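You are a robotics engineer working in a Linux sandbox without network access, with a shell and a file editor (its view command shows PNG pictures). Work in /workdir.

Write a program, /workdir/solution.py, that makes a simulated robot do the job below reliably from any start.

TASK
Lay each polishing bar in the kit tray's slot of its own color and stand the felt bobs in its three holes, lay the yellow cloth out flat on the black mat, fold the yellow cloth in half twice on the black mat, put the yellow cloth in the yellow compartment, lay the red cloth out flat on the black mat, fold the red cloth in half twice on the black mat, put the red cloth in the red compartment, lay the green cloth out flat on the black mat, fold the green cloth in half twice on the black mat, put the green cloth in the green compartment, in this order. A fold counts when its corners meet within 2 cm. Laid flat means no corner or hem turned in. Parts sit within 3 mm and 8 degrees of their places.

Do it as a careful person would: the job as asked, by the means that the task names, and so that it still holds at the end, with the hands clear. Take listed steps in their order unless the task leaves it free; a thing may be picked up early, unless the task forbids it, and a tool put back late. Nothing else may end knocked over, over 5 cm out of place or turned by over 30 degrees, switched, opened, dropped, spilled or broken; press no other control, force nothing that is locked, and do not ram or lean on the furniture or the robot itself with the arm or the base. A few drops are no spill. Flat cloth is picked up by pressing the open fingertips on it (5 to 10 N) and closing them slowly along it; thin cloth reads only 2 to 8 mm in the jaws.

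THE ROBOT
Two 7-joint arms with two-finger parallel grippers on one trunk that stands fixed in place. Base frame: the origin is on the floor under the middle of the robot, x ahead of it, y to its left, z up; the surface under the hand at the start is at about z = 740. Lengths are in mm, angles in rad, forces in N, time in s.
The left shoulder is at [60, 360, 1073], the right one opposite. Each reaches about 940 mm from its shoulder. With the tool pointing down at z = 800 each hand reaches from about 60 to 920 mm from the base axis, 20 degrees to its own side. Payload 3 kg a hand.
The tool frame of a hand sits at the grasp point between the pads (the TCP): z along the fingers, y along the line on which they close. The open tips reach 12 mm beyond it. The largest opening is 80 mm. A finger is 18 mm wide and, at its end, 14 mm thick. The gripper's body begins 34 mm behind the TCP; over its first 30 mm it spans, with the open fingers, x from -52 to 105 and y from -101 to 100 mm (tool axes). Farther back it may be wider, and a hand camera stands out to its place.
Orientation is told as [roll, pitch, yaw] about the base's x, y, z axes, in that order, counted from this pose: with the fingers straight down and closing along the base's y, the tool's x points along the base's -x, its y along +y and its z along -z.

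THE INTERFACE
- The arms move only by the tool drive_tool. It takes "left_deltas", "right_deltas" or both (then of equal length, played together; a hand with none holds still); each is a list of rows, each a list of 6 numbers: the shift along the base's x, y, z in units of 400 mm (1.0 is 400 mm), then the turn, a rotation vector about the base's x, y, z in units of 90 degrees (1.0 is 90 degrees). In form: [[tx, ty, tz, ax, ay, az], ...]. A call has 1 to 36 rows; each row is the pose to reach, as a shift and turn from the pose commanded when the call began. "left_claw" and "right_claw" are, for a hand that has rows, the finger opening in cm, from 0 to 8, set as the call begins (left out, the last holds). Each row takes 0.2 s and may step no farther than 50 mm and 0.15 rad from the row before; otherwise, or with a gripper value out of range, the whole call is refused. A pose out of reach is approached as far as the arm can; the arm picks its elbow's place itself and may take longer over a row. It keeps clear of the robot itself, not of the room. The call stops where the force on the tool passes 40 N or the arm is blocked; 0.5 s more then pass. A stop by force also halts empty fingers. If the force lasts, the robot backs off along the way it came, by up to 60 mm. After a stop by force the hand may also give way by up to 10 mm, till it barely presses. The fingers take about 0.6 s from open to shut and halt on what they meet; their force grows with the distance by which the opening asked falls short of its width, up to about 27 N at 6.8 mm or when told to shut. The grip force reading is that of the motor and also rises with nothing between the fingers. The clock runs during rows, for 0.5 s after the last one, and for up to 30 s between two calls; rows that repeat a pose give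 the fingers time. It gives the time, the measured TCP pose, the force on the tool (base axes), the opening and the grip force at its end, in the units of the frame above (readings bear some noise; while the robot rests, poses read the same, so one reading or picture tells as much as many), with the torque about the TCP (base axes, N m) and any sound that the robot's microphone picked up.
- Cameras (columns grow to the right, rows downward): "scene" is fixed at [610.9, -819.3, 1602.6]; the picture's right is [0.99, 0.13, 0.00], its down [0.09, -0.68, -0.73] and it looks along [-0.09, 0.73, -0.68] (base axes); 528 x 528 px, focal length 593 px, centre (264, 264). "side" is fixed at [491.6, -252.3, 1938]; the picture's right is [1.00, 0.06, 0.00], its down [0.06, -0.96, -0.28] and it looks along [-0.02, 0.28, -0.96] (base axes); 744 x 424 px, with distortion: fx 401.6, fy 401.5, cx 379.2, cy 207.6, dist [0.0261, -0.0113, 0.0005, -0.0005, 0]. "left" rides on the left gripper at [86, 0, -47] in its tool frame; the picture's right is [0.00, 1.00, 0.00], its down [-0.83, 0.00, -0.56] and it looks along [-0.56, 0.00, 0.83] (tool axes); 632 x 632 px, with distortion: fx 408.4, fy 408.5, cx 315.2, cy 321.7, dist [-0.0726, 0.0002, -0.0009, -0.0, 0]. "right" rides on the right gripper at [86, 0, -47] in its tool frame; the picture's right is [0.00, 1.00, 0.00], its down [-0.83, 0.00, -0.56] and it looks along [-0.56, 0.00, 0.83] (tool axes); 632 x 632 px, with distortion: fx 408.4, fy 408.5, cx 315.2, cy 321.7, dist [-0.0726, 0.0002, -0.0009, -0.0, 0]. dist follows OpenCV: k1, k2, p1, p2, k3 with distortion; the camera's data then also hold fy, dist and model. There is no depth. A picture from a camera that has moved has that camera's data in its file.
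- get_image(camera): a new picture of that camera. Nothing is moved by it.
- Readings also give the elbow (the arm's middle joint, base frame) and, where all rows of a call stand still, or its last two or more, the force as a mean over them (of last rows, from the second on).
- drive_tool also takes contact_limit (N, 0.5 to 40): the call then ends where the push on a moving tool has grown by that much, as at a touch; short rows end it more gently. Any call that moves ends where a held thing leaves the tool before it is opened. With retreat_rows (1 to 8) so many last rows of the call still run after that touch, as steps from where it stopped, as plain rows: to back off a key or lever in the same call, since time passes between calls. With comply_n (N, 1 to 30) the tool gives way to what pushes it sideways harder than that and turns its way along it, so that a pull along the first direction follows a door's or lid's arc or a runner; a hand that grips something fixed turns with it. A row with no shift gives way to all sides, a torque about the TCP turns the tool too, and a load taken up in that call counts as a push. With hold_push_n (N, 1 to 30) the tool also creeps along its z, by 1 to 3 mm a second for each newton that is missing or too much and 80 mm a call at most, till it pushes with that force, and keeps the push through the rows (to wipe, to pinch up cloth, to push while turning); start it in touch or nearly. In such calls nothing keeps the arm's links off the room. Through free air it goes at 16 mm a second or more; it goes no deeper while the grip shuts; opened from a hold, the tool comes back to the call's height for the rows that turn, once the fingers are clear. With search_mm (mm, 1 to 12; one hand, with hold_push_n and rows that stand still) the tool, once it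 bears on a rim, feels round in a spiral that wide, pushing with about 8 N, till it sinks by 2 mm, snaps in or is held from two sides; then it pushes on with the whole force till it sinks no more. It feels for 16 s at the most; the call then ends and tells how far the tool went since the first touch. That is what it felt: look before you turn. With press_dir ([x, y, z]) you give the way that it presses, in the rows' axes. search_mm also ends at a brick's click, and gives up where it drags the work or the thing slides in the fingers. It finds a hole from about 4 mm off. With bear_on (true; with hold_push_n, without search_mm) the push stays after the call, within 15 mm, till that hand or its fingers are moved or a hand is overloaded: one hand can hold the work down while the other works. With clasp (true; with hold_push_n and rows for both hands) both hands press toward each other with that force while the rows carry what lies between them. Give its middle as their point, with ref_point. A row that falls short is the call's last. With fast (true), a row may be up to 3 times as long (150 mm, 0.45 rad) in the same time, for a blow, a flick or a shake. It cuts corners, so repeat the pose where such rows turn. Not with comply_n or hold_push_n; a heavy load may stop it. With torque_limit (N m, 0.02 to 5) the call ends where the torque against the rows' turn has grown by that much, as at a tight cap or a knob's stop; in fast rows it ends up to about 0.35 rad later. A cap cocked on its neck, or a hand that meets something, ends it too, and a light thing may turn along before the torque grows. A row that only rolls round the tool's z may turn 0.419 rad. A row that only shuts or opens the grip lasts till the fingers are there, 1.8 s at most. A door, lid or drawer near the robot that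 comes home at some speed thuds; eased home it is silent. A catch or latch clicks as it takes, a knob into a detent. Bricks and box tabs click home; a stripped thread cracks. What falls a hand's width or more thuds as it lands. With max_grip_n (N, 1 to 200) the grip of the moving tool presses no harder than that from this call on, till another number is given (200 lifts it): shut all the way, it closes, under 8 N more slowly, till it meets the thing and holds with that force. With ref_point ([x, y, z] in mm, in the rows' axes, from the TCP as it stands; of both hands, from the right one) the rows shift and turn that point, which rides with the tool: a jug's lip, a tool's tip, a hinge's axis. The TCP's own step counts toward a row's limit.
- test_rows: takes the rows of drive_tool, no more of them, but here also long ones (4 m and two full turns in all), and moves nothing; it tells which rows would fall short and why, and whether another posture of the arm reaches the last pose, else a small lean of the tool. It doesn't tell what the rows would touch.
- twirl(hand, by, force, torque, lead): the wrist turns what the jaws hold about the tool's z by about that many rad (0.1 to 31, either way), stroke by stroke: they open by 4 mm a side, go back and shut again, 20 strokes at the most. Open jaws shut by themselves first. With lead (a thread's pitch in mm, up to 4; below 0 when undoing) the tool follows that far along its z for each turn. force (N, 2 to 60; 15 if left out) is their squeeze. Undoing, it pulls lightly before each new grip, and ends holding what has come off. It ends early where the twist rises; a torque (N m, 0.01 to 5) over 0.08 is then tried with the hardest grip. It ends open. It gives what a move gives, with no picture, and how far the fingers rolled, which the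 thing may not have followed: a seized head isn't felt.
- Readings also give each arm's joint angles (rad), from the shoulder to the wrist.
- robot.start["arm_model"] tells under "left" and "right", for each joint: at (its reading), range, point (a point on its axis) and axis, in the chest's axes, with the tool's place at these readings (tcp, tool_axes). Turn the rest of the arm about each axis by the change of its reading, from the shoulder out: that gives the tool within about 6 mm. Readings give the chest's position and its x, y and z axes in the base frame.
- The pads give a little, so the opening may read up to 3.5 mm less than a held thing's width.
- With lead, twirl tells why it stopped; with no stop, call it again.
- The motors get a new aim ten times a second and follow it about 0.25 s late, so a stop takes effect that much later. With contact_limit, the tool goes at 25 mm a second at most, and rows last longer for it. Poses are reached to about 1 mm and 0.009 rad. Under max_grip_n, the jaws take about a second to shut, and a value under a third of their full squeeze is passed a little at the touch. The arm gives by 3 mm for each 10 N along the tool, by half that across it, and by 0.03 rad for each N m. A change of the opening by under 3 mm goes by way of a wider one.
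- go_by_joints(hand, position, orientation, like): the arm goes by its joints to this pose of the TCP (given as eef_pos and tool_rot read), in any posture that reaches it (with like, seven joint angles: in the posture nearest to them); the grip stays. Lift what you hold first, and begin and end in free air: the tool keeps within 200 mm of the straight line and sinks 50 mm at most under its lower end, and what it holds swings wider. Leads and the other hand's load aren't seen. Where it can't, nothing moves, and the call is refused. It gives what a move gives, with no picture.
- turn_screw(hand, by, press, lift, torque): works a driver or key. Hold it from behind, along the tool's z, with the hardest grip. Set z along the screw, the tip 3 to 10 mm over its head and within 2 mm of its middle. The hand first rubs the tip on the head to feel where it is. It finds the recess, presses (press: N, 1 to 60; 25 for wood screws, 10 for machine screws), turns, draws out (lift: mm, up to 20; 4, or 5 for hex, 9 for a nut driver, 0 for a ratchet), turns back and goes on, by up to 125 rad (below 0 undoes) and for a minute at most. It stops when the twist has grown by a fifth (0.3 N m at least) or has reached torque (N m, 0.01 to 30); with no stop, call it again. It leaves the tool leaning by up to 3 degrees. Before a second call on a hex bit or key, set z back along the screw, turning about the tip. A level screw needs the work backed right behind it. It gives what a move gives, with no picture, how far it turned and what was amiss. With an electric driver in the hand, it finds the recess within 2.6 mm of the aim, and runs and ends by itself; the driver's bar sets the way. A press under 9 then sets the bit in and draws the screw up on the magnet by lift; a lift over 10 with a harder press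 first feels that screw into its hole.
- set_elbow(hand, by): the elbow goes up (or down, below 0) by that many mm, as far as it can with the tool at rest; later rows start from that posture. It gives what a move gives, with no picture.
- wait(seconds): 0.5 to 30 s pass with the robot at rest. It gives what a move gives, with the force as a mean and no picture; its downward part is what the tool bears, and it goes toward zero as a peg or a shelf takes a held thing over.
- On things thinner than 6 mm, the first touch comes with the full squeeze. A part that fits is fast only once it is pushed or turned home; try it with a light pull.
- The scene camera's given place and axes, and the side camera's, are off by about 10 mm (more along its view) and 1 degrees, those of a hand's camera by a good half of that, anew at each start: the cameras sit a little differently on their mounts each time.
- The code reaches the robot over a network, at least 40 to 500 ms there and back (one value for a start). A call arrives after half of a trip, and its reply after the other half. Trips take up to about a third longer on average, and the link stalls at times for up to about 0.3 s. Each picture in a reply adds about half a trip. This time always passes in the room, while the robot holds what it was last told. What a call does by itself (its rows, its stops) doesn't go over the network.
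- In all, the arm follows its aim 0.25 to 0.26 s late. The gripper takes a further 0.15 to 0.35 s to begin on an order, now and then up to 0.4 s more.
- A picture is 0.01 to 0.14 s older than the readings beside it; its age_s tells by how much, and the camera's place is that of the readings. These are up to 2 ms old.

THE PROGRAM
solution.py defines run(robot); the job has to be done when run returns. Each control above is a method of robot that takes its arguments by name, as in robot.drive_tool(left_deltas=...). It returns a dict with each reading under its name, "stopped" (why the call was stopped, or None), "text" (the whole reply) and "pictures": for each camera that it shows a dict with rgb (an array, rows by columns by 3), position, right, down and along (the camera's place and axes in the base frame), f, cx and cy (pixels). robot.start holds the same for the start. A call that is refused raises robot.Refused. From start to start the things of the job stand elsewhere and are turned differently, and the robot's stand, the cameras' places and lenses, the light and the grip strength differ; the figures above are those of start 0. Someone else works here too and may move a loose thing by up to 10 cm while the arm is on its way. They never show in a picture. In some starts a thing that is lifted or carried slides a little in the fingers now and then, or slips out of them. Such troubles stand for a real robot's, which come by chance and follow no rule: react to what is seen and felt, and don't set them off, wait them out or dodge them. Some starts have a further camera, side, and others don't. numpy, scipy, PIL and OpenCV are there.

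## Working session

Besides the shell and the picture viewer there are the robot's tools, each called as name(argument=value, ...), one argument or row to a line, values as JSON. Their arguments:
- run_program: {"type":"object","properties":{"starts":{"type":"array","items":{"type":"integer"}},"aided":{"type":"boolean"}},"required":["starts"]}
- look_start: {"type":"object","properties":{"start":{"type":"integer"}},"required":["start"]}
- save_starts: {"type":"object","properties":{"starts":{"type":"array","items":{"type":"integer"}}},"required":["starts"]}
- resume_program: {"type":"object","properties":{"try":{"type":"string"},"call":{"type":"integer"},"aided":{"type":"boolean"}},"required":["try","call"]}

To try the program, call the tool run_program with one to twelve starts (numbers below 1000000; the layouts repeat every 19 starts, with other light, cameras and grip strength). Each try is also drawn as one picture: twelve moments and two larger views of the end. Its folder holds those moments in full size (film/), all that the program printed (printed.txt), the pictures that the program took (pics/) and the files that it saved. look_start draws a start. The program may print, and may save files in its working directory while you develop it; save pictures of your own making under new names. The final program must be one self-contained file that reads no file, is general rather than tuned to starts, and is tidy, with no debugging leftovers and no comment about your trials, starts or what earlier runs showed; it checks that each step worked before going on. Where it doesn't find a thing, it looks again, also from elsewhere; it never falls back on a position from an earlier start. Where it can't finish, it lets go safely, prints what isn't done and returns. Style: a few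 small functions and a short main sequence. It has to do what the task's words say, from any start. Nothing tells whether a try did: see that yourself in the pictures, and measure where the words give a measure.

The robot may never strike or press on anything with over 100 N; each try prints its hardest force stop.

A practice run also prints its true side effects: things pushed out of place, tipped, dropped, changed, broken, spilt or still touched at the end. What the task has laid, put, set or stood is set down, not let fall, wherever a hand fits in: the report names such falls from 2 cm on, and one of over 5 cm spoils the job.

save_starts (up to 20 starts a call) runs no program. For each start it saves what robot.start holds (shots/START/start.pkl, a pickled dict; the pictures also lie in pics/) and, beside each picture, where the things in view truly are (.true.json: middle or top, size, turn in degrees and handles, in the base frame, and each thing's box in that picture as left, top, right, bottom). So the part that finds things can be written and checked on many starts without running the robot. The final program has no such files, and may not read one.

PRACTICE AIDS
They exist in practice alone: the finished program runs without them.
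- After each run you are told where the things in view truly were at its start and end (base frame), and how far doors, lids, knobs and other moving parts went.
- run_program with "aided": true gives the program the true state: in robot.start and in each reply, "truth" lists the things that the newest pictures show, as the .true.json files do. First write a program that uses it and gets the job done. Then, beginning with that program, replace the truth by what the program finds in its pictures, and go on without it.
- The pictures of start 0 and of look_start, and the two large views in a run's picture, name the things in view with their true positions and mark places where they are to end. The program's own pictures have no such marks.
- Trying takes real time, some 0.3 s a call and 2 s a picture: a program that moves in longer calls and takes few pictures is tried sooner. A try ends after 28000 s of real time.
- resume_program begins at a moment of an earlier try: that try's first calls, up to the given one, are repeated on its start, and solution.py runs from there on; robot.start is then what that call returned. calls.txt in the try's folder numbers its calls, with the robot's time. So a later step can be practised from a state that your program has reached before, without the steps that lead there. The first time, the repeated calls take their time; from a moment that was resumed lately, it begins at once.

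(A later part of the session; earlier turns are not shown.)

```bash
cd /workdir && cat src/b_mat.py src/c_parts.py
```

```text
# ---------------------------------------------------------------- the mat and the cameras

MAT, MAT_THICK = 300.0, 3.0
EDGE_BLUR = 0.8  # a dark thing looks smaller than it is, and so this much farther away
CALIBRATION_VIEWS = ((0.0, 0.3, 400), (1.3, -0.05, 400), (2.3, 0.25, 370), (3.2, 0.6, 340))  # yaw, pitch, distance


def rest_pose(hand):
    return vec(430, SIDE[hand] * 430, 1060), outward(hand)


def rough_mat(picture, z):
    """Middle and bearing of the dark square of the mat's size, or None."""
    plan = Plan(picture, at(picture.eye + picture.axes[:, 2] * (picture.eye[2] - z), z), 450, 2.0)
    grey = cv2.GaussianBlur(plan.rgb.max(axis=2), (0, 0), 1)
    for level in np.percentile(grey[plan.seen], [20, 30, 40, 15, 50, 10]):
        for part in patches(opened(plan.seen & (grey < 1.25 * level), 11), 0.75 * (MAT / 2) ** 2):
            middle, length, width, yaw = box_round(plan.place(outline(part)))
            if max(abs(length - MAT), abs(width - MAT)) < 20:
                return middle, wrap(yaw, PI / 2)
    return None


def mat_edge(picture, middle, bearing_out):
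    """Two pixels on the side of the mat that faces that way, or None."""
    out, along = heading(bearing_out), heading(bearing_out + PI / 2)
    across, places = np.arange(-40, 40, 0.25), np.linspace(-0.42, 0.42, 41) * MAT
    points = middle + np.outer(places, along)[:, None] + np.outer(across + MAT / 2, out)
    grey = np.mean([picture.sample(points + along * shift).mean(axis=2) for shift in (-2, 0, 2)], axis=0)
    light = gaussian_filter1d(grey, 4, axis=1) > 1.25 * np.median(grey[:, :40], axis=1, keepdims=True)
    slope, columns = gaussian_filter1d(grey, 3, axis=1, order=1) ** 3, np.arange(len(across))
    best = (slope * (np.abs(columns - light.argmax(axis=1)[:, None]) < 10)).argmax(axis=1)
    weight = np.maximum(slope, 1e-9) * (np.abs(columns - best[:, None]) <= 6)
    edge = weight @ across / weight.sum(axis=1)
    rise, offset = siegelslopes(edge, places)
    good = light.any(axis=1) & (np.abs(edge - offset - rise * places) < 0.4)
    if good.sum() < 18:
        return None
    ends = places[good][[0, -1]]
    line = np.polyval(np.polyfit(places[good], edge[good], 1), ends)
    return picture.project(middle + np.outer(ends, along) + np.outer(line + MAT / 2, out))


def fit_mounts(pictures, middle, yaw):
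    """Each camera's offset on its mount and the mat's pose that agree with all pictures."""
    spread, shake = np.repeat([5, 0.01], 3), 0.001
    views = [(index, picture) for index, hand in enumerate(HANDS) for picture in pictures[hand]]
    edges = [[mat_edge(picture, middle, yaw + side * PI / 2) for side in range(4)] for _, picture in views]

    def misfit(x):
        mounts, shakes, errors = x[4:16].reshape(2, 6) * spread, x[16:].reshape(-1, 3) * shake, []
        for (index, picture), own, sides in zip(views, shakes, edges):
            picture.remount(mounts[index] + np.r_[0, 0, 0, own])
            for side, pixels in enumerate(sides):
                out = heading(x[3] / 100 + side * PI / 2)
                foot_shows = (picture.eye - middle) @ out > MAT / 2
                if pixels is not None:
                    errors.extend((picture.on_plane(pixels, x[2] - MAT_THICK * foot_shows) - x[:3]) @ out - MAT / 2)
        return np.r_[errors, 0.15 * x[4:]]

    first = np.r_[middle, yaw * 100, np.zeros(12 + 3 * len(views))]
    fit = least_squares(misfit, least_squares(misfit, first).x, loss="soft_l1", f_scale=0.4)
    errors = np.abs(fit.fun[:4 - len(first)])
    if len(errors) < 6 * len(views) or np.median(errors) > 0.4:
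        raise Trouble("the cameras do not agree on the mat")
    return dict(zip(HANDS, fit.x[4:16].reshape(2, 6) * spread)), fit.x[:3], fit.x[3] / 100


def find_mat(rig):
    for y in (180, 330, 30):
        rig.go("left", *rig.viewpoint("left", vec(480, y, 743), 480, tool(0, 0.45)), jaws=80, rest=1)
        found = rough_mat(rig.look("left"), 743)
        if found:
            return found
    raise Trouble("the mat is not in sight")


def calibrate(rig):
    """Find the mat, and from several views of it where the cameras sit and how they tint."""
    rig.move({hand: [(at(rig.tcp(hand), 1060), None), rest_pose(hand)] for hand in HANDS}, jaws=80)
    middle, yaw = find_mat(rig)
    pictures = {hand: [] for hand in HANDS}
    for hand in HANDS:
        for turn, pitch, distance in CALIBRATION_VIEWS:
            rig.go(hand, *rig.viewpoint(hand, middle, distance, tool(-SIDE[hand] * turn, pitch)), rest=2)
            pictures[hand].append(rig.look(hand))
        rig.go(hand, *rest_pose(hand))
        tint = np.median([np.median(Plan(p, middle, 100, 4.0).rgb, axis=(0, 1)) for p in pictures[hand]], axis=0)
        rig.gains[hand] = tint.mean() / tint
    rig.mount, middle, _ = fit_mounts(pictures, middle, yaw)
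    return middle + EDGE_BLUR * UP


# ---------------------------------------------------------------- getting about

REST_JOINTS = vec(-0.1, -0.5, 0, 2.6, 0, 1.1, -1.7)
SURVEY = ((0, 0, 380, 0), (-110, 0, 380, 2.9), (0, 0, 480, 0), (-60, 170, 450, 0), (-60, -170, 450, 0),
          (-200, 0, 450, 0), (-200, 250, 450, 0), (-100, -400, 450, 0))  # dx, dy, distance, yaw


def overreach(hand, point):
    """How far beyond the easy reach of an upright tool a point on the table lies."""
    return np.linalg.norm(point[..., :2] - vec(60, SIDE[hand] * 360), axis=-1) - 780


def park(rig, hand):
    """Send a hand to its rest and untwist its arm."""
    point, axes = rest_pose(hand)
    if norm(rig.tcp(hand) - point) > 10:
        rig.move({hand: [(at(rig.tcp(hand), max(rig.tcp(hand)[2], 900)), None), (point, axes)]})
    if np.abs(rig.state[hand + "_joint angles"] - REST_JOINTS).max() > 0.7:
        try:
            rig.state = rig.robot.go_by_joints(hand=hand, position=point.tolist(),
                                               orientation=[0, 0, -SIDE[hand] * PI / 2], like=REST_JOINTS.tolist())
        except rig.robot.Refused:
            print(f"the {hand} arm stays as it is bent")


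def travel(rig, hand, point, axes, clear=890, **options):
    """Go there by way of a height that clears everything on the table, turning the way that the wrist can."""
    here, way = rig.tcp(hand), []
    if norm((point - here)[:2]) > 30:
        way = [(at(end, clear), turned) for end, turned in ((here, None), (point, axes)) if end[2] < clear]
    if np.ptp([wrap(bearing(-a[:, 0]), about=-SIDE[hand] * PI / 2) for a in (rig.axes(hand), axes)]) > 2.8:
        way.insert(int(here[2] < clear), (at((here + point) / 2, max(clear, (here[2] + point[2]) / 2)), outward(hand)))
    rig.move({hand: way + [(point, axes)]}, **options)


def lift(rig, hands, height):
    """Raise the hands, also where leaving the surface jolts them."""
    goals = {hand: [(rig.tcp(hand) + height * UP, None)] for hand in hands}
    for _ in range(3):
        if not rig.follow(goals, step=20):
            return


def feel_down(rig, hand, point, axes, force=3):
    """Lower the hand toward point until it touches something; gives the height reached."""
    rig.follow({hand: [(point, axes)]}, contact_limit=force, step=5)
    return rig.tcp(hand)[2]


def survey(rig, hand, near, find, what):
    """Look for something from one place after another; find takes the picture and the point looked at."""
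    park(rig, OTHER[hand])
    for dx, dy, distance, yaw in SURVEY:
        target = near + vec(dx, dy, 0)
        axes = tool(-SIDE[hand] * yaw, np.interp(target[0], [520, 720], [0.45, 0.1]))
        travel(rig, hand, *rig.viewpoint(hand, target, distance, axes), rest=1)
        found = find(rig.look(hand), target)
        if found:
            return found
    raise Trouble(f"{what} is not in sight")


# ---------------------------------------------------------------- bars and bobs

# face: length, width and slack of the top as seen; levels: its likely heights; grip: the TCP's depth below it
Kind = namedtuple("Kind", "hand face levels width height grip sink")
BAR = Kind("left", (89, 27, 5), (24, 52), 28.0, 24.0, -1.5, 11.0)
BOB = Kind("right", (16.5, 16, 3.2), (58, 82), 18.0, 52.0, 14.0, 20.0)
FALLEN_BOB = BOB._replace(face=(21, 13.5, 5), levels=(16, 44))
BAR_COLOURS = ("blue", "brown", "white")
TRAY_HEIGHT, TRAY_FLOOR = 34.0, 6.0
SLOT_PITCH, MARK_TO_SLOT, CELL = 52.0, 63.0, 166.0
CELLS = {"yellow": (-1, 0), "red": (-1, -1), "green": (0, -1)}  # counted from the cell with the slots


class Tray:
    """The kit tray, known from the coloured mark before each slot in a picture."""

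    def __init__(self, picture, marks):
        self.picture, self.marks = picture, marks
        self.yaw = wrap(box_round(np.array(list(marks.values())))[3] + PI / 2, PI)
        ahead, across, row = heading(self.yaw), heading(self.yaw + PI / 2), np.mean(list(marks.values()), axis=0)
        self.insert = row + MARK_TO_SLOT * ahead
        self.seats = {colour: self.insert + across * SLOT_PITCH * round((mark - row) @ across / SLOT_PITCH)
                      for colour, mark in marks.items()}
        self.seats.update({hole: self.insert + MARK_TO_SLOT * ahead + across * SLOT_PITCH * (hole - 1) for hole in range(3)})
        self.floors = {colour: self.insert + CELL * (i * ahead + j * across) + (TRAY_FLOOR - TRAY_HEIGHT) * UP
                       for colour, (i, j) in CELLS.items()}

    def offset(self, point):
        return (point - self.insert) @ spin(UP * self.yaw)

    def covers(self, point):
        return max(abs(self.offset(point)[:2] + CELL / 2)) < CELL + 5

    def filled(self, kind, seat):
        """Whether the picture shows a part's top where that of a seated one belongs."""
        top = self.seats[seat] + (kind.height - kind.sink) * UP
        found = faces(Plan(self.picture, top, 70, 0.6), seat if kind is BAR else "white", *kind.face)
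        log('  FILLED', seat, *[middle - top for middle, _ in found])
        return any(norm(middle - top) < 2.9 for middle, _ in found)


def see_tray(picture, near):
    plan = Plan(picture, near, 200, 0.6)
    for marks in product(*([middle for middle, _ in faces(plan, colour, 25, 21, 3.5)] for colour in BAR_COLOURS)):
        gaps = sorted(norm(a - b) for a, b in combinations(marks, 2))
        if np.allclose(gaps, vec(1, 1, 2) * SLOT_PITCH, atol=2.5):
            return Tray(picture, dict(zip(BAR_COLOURS, marks)))
    return None


def find_tray(rig, hand, mat):
    rig.tray = survey(rig, hand, mat + vec(110, -250, TRAY_HEIGHT - MAT_THICK), see_tray, "the tray")
    return rig.tray


def locate(rig, kinds, colour, near, wanted, what):
    """Kind, top and bearing of the wanted parts, placed in space by two pictures; near is a point on the table."""
    hand = kinds[0].hand

    def find(first, target):
        rig.go(hand, rig.tcp(hand) - vec(0, SIDE[hand] * 130, 0), rest=1)
        second, found = rig.look(hand), []
        for kind, level in ((kind, level) for kind in kinds for level in kind.levels):
            tops = (faces(Plan(p, at(target, near[2] + level), 250, 0.8), colour, *kind.face) for p in (first, second))
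            for (a, yaw), (b, other_yaw) in product(*tops):
                top, miss = meeting([first.eye, second.eye], [unit(a - first.eye), unit(b - second.eye)])
                if abs(top[2] - a[2]) < 7 and level == kind.levels[0]:
                    top = (a + b) / 2
                if miss < 2.5 and abs(top[2] - a[2]) < 16 and wanted(kind, top):
                    log('  SEEN', what, kind.face[0], top, a, b, miss)
                    found.append((kind, top, (yaw + wrap(other_yaw, PI, yaw)) / 2))
        return found

    return survey(rig, hand, near + vec(0, SIDE[hand] * 65, kinds[0].levels[0]), find, what)


def grasp(rig, hand, point, yaw, opening, shortfall=5):
    """Lower the open fingers to point and shut them if they get there, leaning no more than the reach asks for."""
    axes = tool(yaw, -np.clip(overreach(hand, point) / 170, 0, 0.4) * np.sign(np.cos(yaw)))
    travel(rig, hand, point + 36 * UP, axes, point[2] + 80, jaws=opening, rest=2)
    reached = feel_down(rig, hand, point, axes, 5) < point[2] + shortfall
    if reached:
        rig.go(hand, rig.tcp(hand) + UP * bool(rig.state["stopped"]), jaws=0)
    if not reached or rig.width(hand) < 3:
        release(rig, hand, opening)
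    return reached and rig.width(hand) < opening - 2


def release(rig, hand, opening):
    rig.stay([hand], jaws=opening)
    lift(rig, [hand], 70)


def set_down(rig, hand, point, axes, opening):
    """Carry what the hand holds to where the TCP is about at point, and let go when it touches."""
    travel(rig, hand, point + 24 * UP, axes, step=35, rest=2)
    feel_down(rig, hand, point - 10 * UP, axes, 4)
    release(rig, hand, opening)


def lower_into(rig, kind, place, axes):
    """Lower the held part, whose foot is about at the rim when the TCP is at place, and feel it in to its full depth."""
    hand, beside = kind.hand, place + 140 / kind.width * axes[:, 1]
    for spiral in (4, 7, 12):
        rig.move({hand: [(at(rig.tcp(hand), max(rig.tcp(hand)[2], place[2] + 22)), None), (beside + 22 * UP, axes)]},
                 step=25, rest=1)
        rim = feel_down(rig, hand, beside - 12 * UP, axes, 2.5)
        if rig.width(hand) < kind.width - 6:
            raise Trouble("the part slipped out of the fingers")
        rig.move({hand: [(at(beside, rim + 4), axes), (at(place, rim + 4), axes)]}, step=5, rest=1)
        peek(rig, 'HELD')
        if feel_down(rig, hand, at(place, rim - kind.sink - 6), axes) > rim - kind.sink + 2:
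            log('  sunk', rim - place[2], rim - rig.tcp(hand)[2])
            rig.stay([hand], 2, hold_push_n=10, search_mm=spiral, press_dir=[0, 0, -1])
        log('  DEPTH', spiral, rim - place[2], at(place, rim) - rig.tcp(hand))
        if rig.tcp(hand)[2] < rim - kind.sink + 2:
            return
    raise Trouble("the part does not go in")


def seat_part(rig, mat, tray, kind, top, yaw, seat):
    """Take the held part, whose top and bearing are these, to its seat; one that does not go in is set on the mat."""
    hand, first_axes = kind.hand, rig.axes(kind.hand)
    grip = (rig.tcp(hand) - top) @ spin(UP * yaw) + kind.height * UP
    try:
        lift(rig, [hand], kind.sink + 40)
        over = tray.insert + vec(-8, 0, grip[2] + 42)
        rig.go(hand, over, spin(UP * (tray.yaw - yaw)) @ first_axes, step=35, ease=True, rest=1)
        tray = see_tray(rig.look(hand), tray.insert) or find_tray(rig, hand, mat)
        place, axes = tray.seats[seat] + spin(UP * tray.yaw) @ grip, spin(UP * (tray.yaw - yaw)) @ first_axes
        rig.go(hand, place + 42 * UP, axes, step=35)
        lower_into(rig, kind, place, axes)
    except Trouble:
        if rig.width(hand) > kind.width - 6:
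            set_down(rig, hand, mat + vec(80, 0, grip[2]), spin(-UP * yaw) @ first_axes, kind.width + 9)
        raise
    release(rig, hand, kind.width + 8)
    peek(rig, 'RESULT')
    if not find_tray(rig, hand, mat).filled(kind, seat):
        raise Trouble("the part is not in its place")


def roll_over(rig, mat, yaw):
    """Set the bar, held on its side, on the mat and roll it onto its broad face with a fingertip."""
    top = mat + vec(80, 0, BAR.width)
    set_down(rig, "left", top + 3 * UP, tool(), BAR.width + 9)
    rig.go("left", top + vec(0, 10, TIP + 6), tool(), jaws=0, rest=1)
    rig.stay(["left"], 3, hold_push_n=4)
    rig.follow({"left": [(rig.tcp("left") + vec(0, 30, 0), None)]}, step=3, hold_push_n=4)
    lift(rig, ["left"], 60)


def lay_bar(rig, mat, colour):
    tray = find_tray(rig, "left", mat)

    def no_slot_floor(_, top):
        return top[2] > tray.insert[2] or max(abs(tray.offset(top)[:2])) > CELL / 2

    _, top, yaw = locate(rig, [BAR], colour, mat + vec(220, -90, -MAT_THICK), no_slot_floor, f"the {colour} bar")[0]
    if not grasp(rig, "left", top - BAR.grip * UP, wrap(yaw, PI), BAR.width + 9):
        raise Trouble("the fingers missed the bar")
    if rig.width("left") < BAR.width - 3:
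        roll_over(rig, mat, yaw)
        raise Trouble("the bar lay on its side")
    seat_part(rig, mat, tray, BAR, top, wrap(yaw, PI), colour)


def take_standing(rig, mat, top, others):
    """Grip a standing bob with the fingers clear of its neighbours and the hand clear of the wall; gives the yaw."""
    def room(yaw):
        fingers = [top + side * 20 * heading(yaw + PI / 2) for side in (1, -1)]
        return min([28] + [norm(finger - other) for finger in fingers for other in others]) - abs(yaw)

    yaws = [yaw for yaw in (0.35, -0.35, 0.7, -0.7) if top[0] + 52 * np.cos(yaw) + 101 * abs(np.sin(yaw)) < mat[0] + 410]
    yaw = max([0.0] + yaws, key=room)
    if not grasp(rig, "right", top - BOB.grip * UP, yaw, BOB.width + 8):
        raise Trouble("the fingers missed the bob")
    return yaw


def fetch_fallen(rig, mat, top, yaw):
    """Lay a fallen bob on the mat, held across its head, across its shank or end to end, wherever the fingers fit."""
    for along, turn, opening in ((0, 0, 28), (25, 0, 20), (-25, 0, 20), (14, PI / 2, 66), (-14, PI / 2, 66)):
        if grasp(rig, "right", top + along * heading(yaw) - 9 * UP, wrap(yaw + turn, PI, 0.45), opening, 14):
            log('  FALLEN', along, turn, rig.width('right'))
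            return set_down(rig, "right", mat + TIP * UP, tool(turn), opening)
    raise Trouble("the fingers missed the fallen bob")


def lying_bob(rig, mat):
    """Middle, length and head's direction of the bob on the mat; one that stands on its head is tipped over first."""
    for _ in range(3):
        travel(rig, "left", *rig.viewpoint("left", mat, 280, outward("left", 0, 0.55)), jaws=80, rest=1)
        plan = Plan(rig.look("left"), mat + BOB.width / 2 * UP, 125, 0.5)
        grey = cv2.GaussianBlur(plan.rgb.mean(axis=2), (0, 0), 1.5)
        for part in patches(grey > 1.6 * np.median(grey), 600)[:1]:
            middle, length, _, yaw = box_round(plan.place(outline(part)))
            heavy = plan.place(np.argwhere(part).mean(axis=0)[::-1]) - middle
            log('  LYING', middle, length, yaw, heavy)
            if abs(length - BOB.height) < 8:
                return middle, length, heading(yaw) * np.sign(heavy @ heading(yaw))
            shank = at(middle, mat[2] + TIP + 34)
            travel(rig, "left", shank + vec(0, 30, 0), outward("left"), jaws=0, rest=1)
            rig.go("left", shank - vec(0, 20, 0), step=5)
    raise Trouble("no bob lies on the mat")


def set_upright(rig, mat):
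    """Take the bob that lies on the mat by its shank and pass it to the right hand upright; gives its top."""
    park(rig, "right")
    middle, length, head = lying_bob(rig, mat)
    if not grasp(rig, "left", middle - 18 * head, wrap(bearing(head), about=-1.1), 24, 9):
        raise Trouble("the fingers missed the bob on the mat")
    top = (middle + (length / 2 - 1) * head - rig.tcp("left")) @ rig.axes("left")
    lift(rig, ["left"], 120)
    rig.move({"left": [(mat + 170 * UP, outward("left")), (mat + 200 * UP, outward("left", 0, -PI / 2))]}, rest=2)
    top = rig.tcp("left") + rig.axes("left") @ (top * vec(1, 0, 1))
    rig.move({"right": [(top + vec(0, -120, 90), outward("right")), (top + 40 * UP, None)]}, jaws=36, rest=2)
    peek(rig, 'PASS')
    feel_down(rig, "right", top - BOB.grip * UP, None, 5)
    rig.stay(["right"], jaws=0)
    rig.stay(["left"], jaws=30)
    rig.go("left", rig.tcp("left") + vec(0, 120, 0))
    park(rig, "left")
    return top


def stand_bob(rig, mat, hole):
    tray, table = find_tray(rig, "right", mat), mat[2] - MAT_THICK
    placed = [tray.seats[other] for other in range(3) if tray.filled(BOB, other)]
    if any(seat is tray.seats[hole] for seat in placed):
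        return

    def loose(kind, top):
        upright = top[2] > table + (76 if tray.covers(top) else 48)
        return upright == (kind is BOB) and all(norm((top - p)[:2]) > 13 for p in placed + [tray.marks["white"]])

    bobs = locate(rig, [BOB, FALLEN_BOB], "white", at(mat + vec(270, -240, 0), table), loose, "a felt bob")
    kind, top, yaw = min(bobs, key=lambda bob: (bob[0] is BOB, bob[1][0]))
    if kind is BOB:
        yaw = take_standing(rig, mat, top, [other for _, other, _ in bobs if other is not top])
    else:
        fetch_fallen(rig, mat, top, yaw)
        top, yaw = set_upright(rig, mat), PI / 2
    seat_part(rig, mat, tray, BOB, top, yaw, hole)
```

```bash
cd /workdir && cat off.py tmp/band.py tmp/pk.py tmp/pw.py tmp/pv.py tmp/s2.py tmp/q2.py; ls runs | tail -40; cat start0/pics/000_scene.true.json 2>/dev/null | head -50
```

```text
"""offline helpers"""
import glob, pickle, os
exec(''.join(open(f).read() for f in sorted(glob.glob('/workdir/src/[a-y]_*.py'))),globals())
def log(*a): print(*[np.round(x,1) if isinstance(x,np.ndarray) else x for x in a])
def load(path,mount=None,gains=None):
    d=pickle.load(open(path,'rb'))
    if d['rgb'].ndim<3: d['rgb']=cv2.imdecode(d['rgb'],1)
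    st=d['state']; h=d['cam']; place=vec(*st[h+'_eef_pos'])+tool(*st[h+'_tool_rot'][::-1])@d.get('place',vec(86,0,-47)) if h in HANDS else vec(*d['position'])
    p=Picture(d,place,d.get('mount',np.zeros(6)) if mount is None else mount,d.get('gains',np.ones(3)) if gains is None else gains); p.d=d; p.path=path
    return p
def pics(run,who=None):
    out=[]
    for f in sorted(glob.glob(f'/workdir/runs/{run}/s[0-9]*.pkl')):
        d=pickle.load(open(f,'rb'))
        if who is None or who in d.get('who',''): out.append(load(f))
    return out
def bgr(rgb): return np.clip(rgb,0,255).astype(np.uint8)[:,:,::-1].copy()
def sheet(ims,cols=4,size=400,out='/workdir/tmp/m.png',labels=None):
    o=[]
    for i,im in enumerate(ims):
        h,w=im.shape[:2]; s=size/max(h,w); im=cv2.resize(im,(int(w*s),int(h*s)),interpolation=cv2.INTER_AREA if s<1 else cv2.INTER_CUBIC)
        c=np.zeros((size,size,3),np.uint8); c[:im.shape[0],:im.shape[1]]=im
        if labels: cv2.putText(c,str(labels[i]),(3,14),0,.5,(255,0,255),1)
        o.append(c)
    while len(o)%cols: o.append(o[0]*0)
    cv2.imwrite(out,np.vstack([np.hstack(o[i:i+cols]) for i in range(0,len(o),cols)]))

def hsv(rgb):
    hue, saturation, value = cv2.split(cv2.cvtColor(cv2.GaussianBlur(rgb, (0, 0), 0.8), cv2.COLOR_RGB2HSV))
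    return np.where(hue > 240, hue - 360, hue), saturation, value
from off import *
import re,sys
ims=[];lab=[]
for f in sorted(glob.glob('/workdir/runs/02[45]_start*/log.txt')):
    L=open(f).read().split('\n'); d=f.rsplit('/',1)[0]
    mat=[vec(*eval(l.split()[1])) for l in L if l.startswith('mat ')][0]
    for i,l in enumerate(L):
        if not l.startswith('UNDER'): continue
        j=i
        while 'close_view' not in L[j] or 'pic' not in L[j]: j-=1
        n=int(L[j].split()[1]); p=load(f'{d}/s{n:03d}.pkl')
        pr=[x for x in L[j:i] if 'touch/press' in x][0]; pos=vec(*eval(re.search(r' r(\[.*?\])',pr)[1]))
        cl=[x for x in L[j:i] if 'fold_again/pinch n1' in x][0]; pos2=vec(*eval(re.search(r' r(\[.*?\])',cl)[1]))
        out=unit(at(tool(*p.d['state']['right_tool_rot'][::-1])[:,0],0)); along=np.cross(UP,out)
        a=np.arange(-60,60,.25); b=np.arange(20,-45,-.25)
        pts=at(pos,mat[2]+1.5)+b[:,None,None]*out+a[None,:,None]*along
        im=bgr(p.sample(pts)); im=np.clip(im*(235/np.percentile(im,99)),0,255).astype(np.uint8)
        for s in (-1,1): cv2.rectangle(im,(int((60+s*24)*4),44),(int((60+s*38)*4),116),(255,255,255),1)
        ims.append(im); lab.append('%s:%d U%s z%.1f dr%.1f %s'%(d[-11:].replace('start','').strip('/')[1:],n,l[6:],pos[2],(pos2-pos)@out,pr.split('T')[-1].strip()))
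o=[]
for im,t in zip(ims,lab):
    im=cv2.resize(im,(384,208),interpolation=cv2.INTER_AREA); cv2.putText(im,t,(2,14),0,.5,(0,0,255) if float(t.split('U')[1][:4])>.6 else (255,255,255),1); o.append(im)
while len(o)%5: o.append(o[0]*0)
cv2.imwrite('tmp/m.png',np.vstack([np.hstack(o[i:i+5]) for i in range(0,len(o),5)]))
# list packet / stowed pictures
import glob,re,sys,pickle
out=[]
for f in sorted(glob.glob('/workdir/runs/02[1-9]_start*/log.txt')):
    L=open(f).read().split('\n'); d=f.rsplit('/',1)[0]; last=None
    for i,l in enumerate(L):
        m=re.match(r'  pic (\d+) \w+ (.*)',l)
        if m:
            n=int(m[1])
            if m[2].endswith('fold_again/view_mat'): out.append(('P',d,n))
            if m[2].endswith('put_away') and L[i+1].startswith('STOWED'): out.append(('S',d,n))
pickle.dump(out,open('/workdir/tmp/pk.pkl','wb'))
for k in 'PS': print(k,' '.join('%s:%d'%(d[-11:].replace('start','').strip('/'),n) for t,d,n in out if t==k))
# packet (top, diagonal) and stowed (top, diagonal) side by side
from off import *
import sys
A=[a for a in pickle.load(open('tmp/pk.pkl','rb')) if sys.argv[1] in a[1]]
A=[(a,b) for a,b in zip(A,A[1:]+[('P',)]) if a[0]=='P'][int(sys.argv[2]):int(sys.argv[3])]
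ims=[];lab=[]
def nm(im): return np.clip(im*(235/np.percentile(im,99)),0,255).astype(np.uint8)
for a,b in A:
  L=open(a[1]+'/log.txt').read(); v=L[:L.index('  pic %d '%a[2])].split('VARIANT ')[-1].split('\n')[0].split()[1:]
  for x,ks in ((a,(0,1,2)),(b,(0,1,2))):
    if x is b and b[0]=='P':
        ims+=[ims[0]*0]*3; lab+=['']*3; continue
    t,d,n=x
    p=load(f'{d}/s{n:03d}.pkl'); mat=[vec(*eval(l.split()[1])) for l in open(d+'/log.txt') if l.startswith('mat ')][0]
    z=mat[2]+4 if t=='P' else mat[2]+8
    near=mat if t=='P' else p.on_plane([[316,322]],z)[0]
    cs=[c for c in (see_cloth(p,col,at(near,z),95 if t=='S' else 150) for col in CELLS) if c]
    m=min(cs,key=lambda c:norm(c.middle-near)).middle if t=='P' else near
    for k in ks:
        q=load(f'{d}/s{n+k:03d}.pkl') if os.path.exists(f'{d}/s{n+k:03d}.pkl') else p
        ims.append(nm(bgr(Plan(q,m,90,.4).rgb)[::-1,::-1].copy())); lab.append('%s:%d %s'%(d[-11:].replace('start','').strip('/'),n+k,','.join(v) if k==0 else ''))
sheet(ims,6,270,labels=lab)
from off import *
import sys
A=[a for a in pickle.load(open('tmp/pk.pkl','rb')) if a[0]==sys.argv[1]][int(sys.argv[2]):int(sys.argv[3])]
ims=[];lab=[]
def nm(im): return np.clip(im*(235/np.percentile(im,99)),0,255).astype(np.uint8)
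for t,d,n in A:
    p=load(f'{d}/s{n:03d}.pkl'); mat=[vec(*eval(l.split()[1])) for l in open(d+'/log.txt') if l.startswith('mat ')][0]
    z=mat[2]+4 if t=='P' else mat[2]+8
    near=mat if t=='P' else p.on_plane([[316,322]],z)[0]
    cs=[c for c in (see_cloth(p,col,at(near,z),95 if t=='S' else 150) for col in CELLS) if c]
    if not cs: continue
    c=min(cs,key=lambda c:norm(c.middle-near))
    for k in (0,1):
        q=load(f'{d}/s{n+k:03d}.pkl')
        ims.append(nm(bgr(Plan(q,c.middle,85,.4).rgb)[::-1,::-1].copy())); lab.append('%s:%d'%(d[-11:].replace('start','').strip('/'),n+k))
sheet(ims,int(sys.argv[4]) if len(sys.argv)>4 else 8,int(sys.argv[5]) if len(sys.argv)>5 else 240,labels=lab)
import re,sys,glob
run=sys.argv[1]
for s in sys.argv[2:]:
    L=open(f'runs/{run}_start{s}/log.txt').read().split('\n'); o=''; pic=0; who=''; t=0; q=False
    for i,l in enumerate(L):
        m=re.match(r't(\d+) ',l)
        if m: t=int(m.group(1))
        w=l.split()
        if l.startswith('  pic'): pic=w[1]; who=w[3] if len(w)>3 else ''
        if l.startswith('VARIANT'): o+='\n  t%d V %s'%(t,','.join(w[1:]))
        if l.startswith('LEN'): o+=' L%d'%float(w[1])
        if l.startswith('CLOTH'):
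            prev=[x for x in L[max(0,i-12):i] if re.match(r't\d+ ',x) and 'view_mat' not in x and 'park' not in x]
            tag=prev[-1].split()[1] if prev else ''; q=True
            tag='T' if 'triangle' in who else 'd' if 'draw' in tag else 'O' if 'open_up' in tag else 'A' if 'anew' in tag else 'F' if 'fold' in tag else 'c' if 'centre' in tag else '?'
            o+=' %s%s:%s'%(tag,pic,w[1][1:4] if w[1][0]=='0' else '1')
        if l.startswith('   blunt') and L[i+1].startswith('   BL'): o+=str([int(float(x)) for x in w[1][1:-1].split(',')]).replace(' ','')
        if l.startswith('   QUAD') and q and tag in 'dFc': q=False; o+='Q'+str([int(float(x)) for x in w[1][1:-1].split(',')]).replace(' ','')+'s%d'%float(w[-1])
        if l.startswith('FLAT!'): o+=' FLAT!\n      '
        if l.startswith('BARED'): o+=' B%s:%d'%(pic,float(w[3]))
        if l.startswith('UNDER'): o+=' U%s:%s'%(pic,w[1])
        if l.startswith('   PACKET'): o+=' P%dx%d'%(float(w[2]),float(w[3]))
        if l.startswith('LEVER'): o+=' lv%.1f/%d'%(float(w[1]),float(w[2]))
        if l.startswith('CLAMP'): o+=' CL%s:%s'%(pic,w[1])
        if l.startswith('HANGW'): o+=' H'+w[1]
        if l.startswith('STOWED'): o+=' ST%s:%s %dx%d'%(pic,w[1],float(w[3]),float(w[4]))
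        if l.startswith('TROUBLE'): o+=' !'+re.sub(r'stopped in row \d+ ','',' '.join(w[1 if w[0][-1]=='2' else 3:]))[:42]
        if l.startswith('DONE') and w[1] in('yellow','red','green'): o+=' '+l
    print(s,o)
from off import *
import sys
# RUN cols size  start:pic,pic ...
run=sys.argv[1]; ims=[];lab=[]
for a in sys.argv[4:]:
    s,ks=a.split(':')
    for k in ks.split(','):
        p=load('runs/%s_start%s/s%03d.pkl'%(run,s,int(k))); im=bgr(p.rgb*1.3)
        if p.d['cam']=='scene': im=cv2.resize(im[130:330,130:330],(600,600))
        ims.append(im); lab.append('%s:%s %s %s'%(s,k,p.d['cam'][0],p.d['who'][-12:]))
sheet(ims,int(sys.argv[2]),int(sys.argv[3]),labels=lab)
022_start5
022_start6
022_start7
022_start8
023_start0
023_start1
023_start11
023_start12
023_start15
023_start17
023_start2
023_start3
023_start5
023_start7
023_start8
023_start9
024_start19
024_start20
024_start21
024_start22
024_start23
024_start24
024_start30
024_start34
024_start36
024_start45
024_start46
024_start47
025_start0
025_start10
025_start15
025_start17
025_start2
025_start3
025_start4
025_start5
025_start6
025_start7
025_start8
025_start9
```

```bash
cd /workdir && python3 tmp/pk.py | tr ' ' '\n' | grep 025 | tr '\n' ' ' ; ./py tmp/pw.py 025 0 7 && cp tmp/m.png tmp/m1.png && ./py tmp/pw.py 025 7 14 && cp tmp/m.png tmp/m2.png; python3 tmp/s2.py 025 9 5 8 10 17 15 0 2 7 3 4 6 | grep -o ' P1.*' | cut -c1-200
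```

```text
025_0:26 025_0:50 025_10:32 025_10:58 025_15:44 025_17:60 025_2:29 025_2:53 025_4:52 025_5:38 025_6:51 025_7:29 025_8:26 025_8:56 025_0:32 025_0:56 025_10:38 025_10:64 025_15:50 025_17:66 025_2:35 025_2:59 025_4:58 025_5:44 025_6:57 025_7:35 025_8:32 025_8:62  P132x128 lv2.6/14 lv2.1/0 CL42:3.40 H3.30 ST44:0.250 128x126 DONE red True
 P135x129 lv2.6/5 CL30:2.70 H2.70 ST32:0.260 136x121 DONE red True
 P132x130 lv2.6/2 CL60:6.40 H2.20 ST62:0.256 138x124 DONE green True
 P127x126 lv2.6/4 CL36:5.40 H5.30 ST38:0.246 129x125 DONE red True
 P130x128 lv2.6/17 lv2.1/4 CL62:3.20 H3.10 ST64:0.258 132x122 DONE green True
 P143x131 lv2.6/3 CL64:11.40 H8.30 ST66:0.242 135x121
 P131x128 lv2.6/-2 CL48:4.00 H3.10 ST50:0.238 130x122 DONE green True
 P134x131 lv2.6/17 lv2.1/-6 CL30:4.30 H4.20 ST32:0.246 130x124 DONE green True
 P130x128 lv2.6/19 lv2.0/1 CL54:11.90 H11.50 ST56:0.284 151x134 DONE red True
 P131x126 lv2.6/8 lv2.3/15 lv1.8/-4 CL33:2.70 H2.70 ST35:0.261 129x126 DONE green True
 P129x127 lv2.6/6 CL57:3.00 H3.00 ST59:0.245 124x122 DONE red True
 P126x124 lv2.6/6 CL33:2.80 H2.80 ST35:0.261 137x130 DONE yellow True
 P130x123 lv2.6/6 CL56:12.50 H2.50 ST58:0.260 139x122 DONE yellow True
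 P143x123 lv2.6/9 lv2.3/19 lv1.7/-20 lv2.0/-8 CL55:6.40 H5.50 ST57:0.275 155x125 DONE yellow True
```

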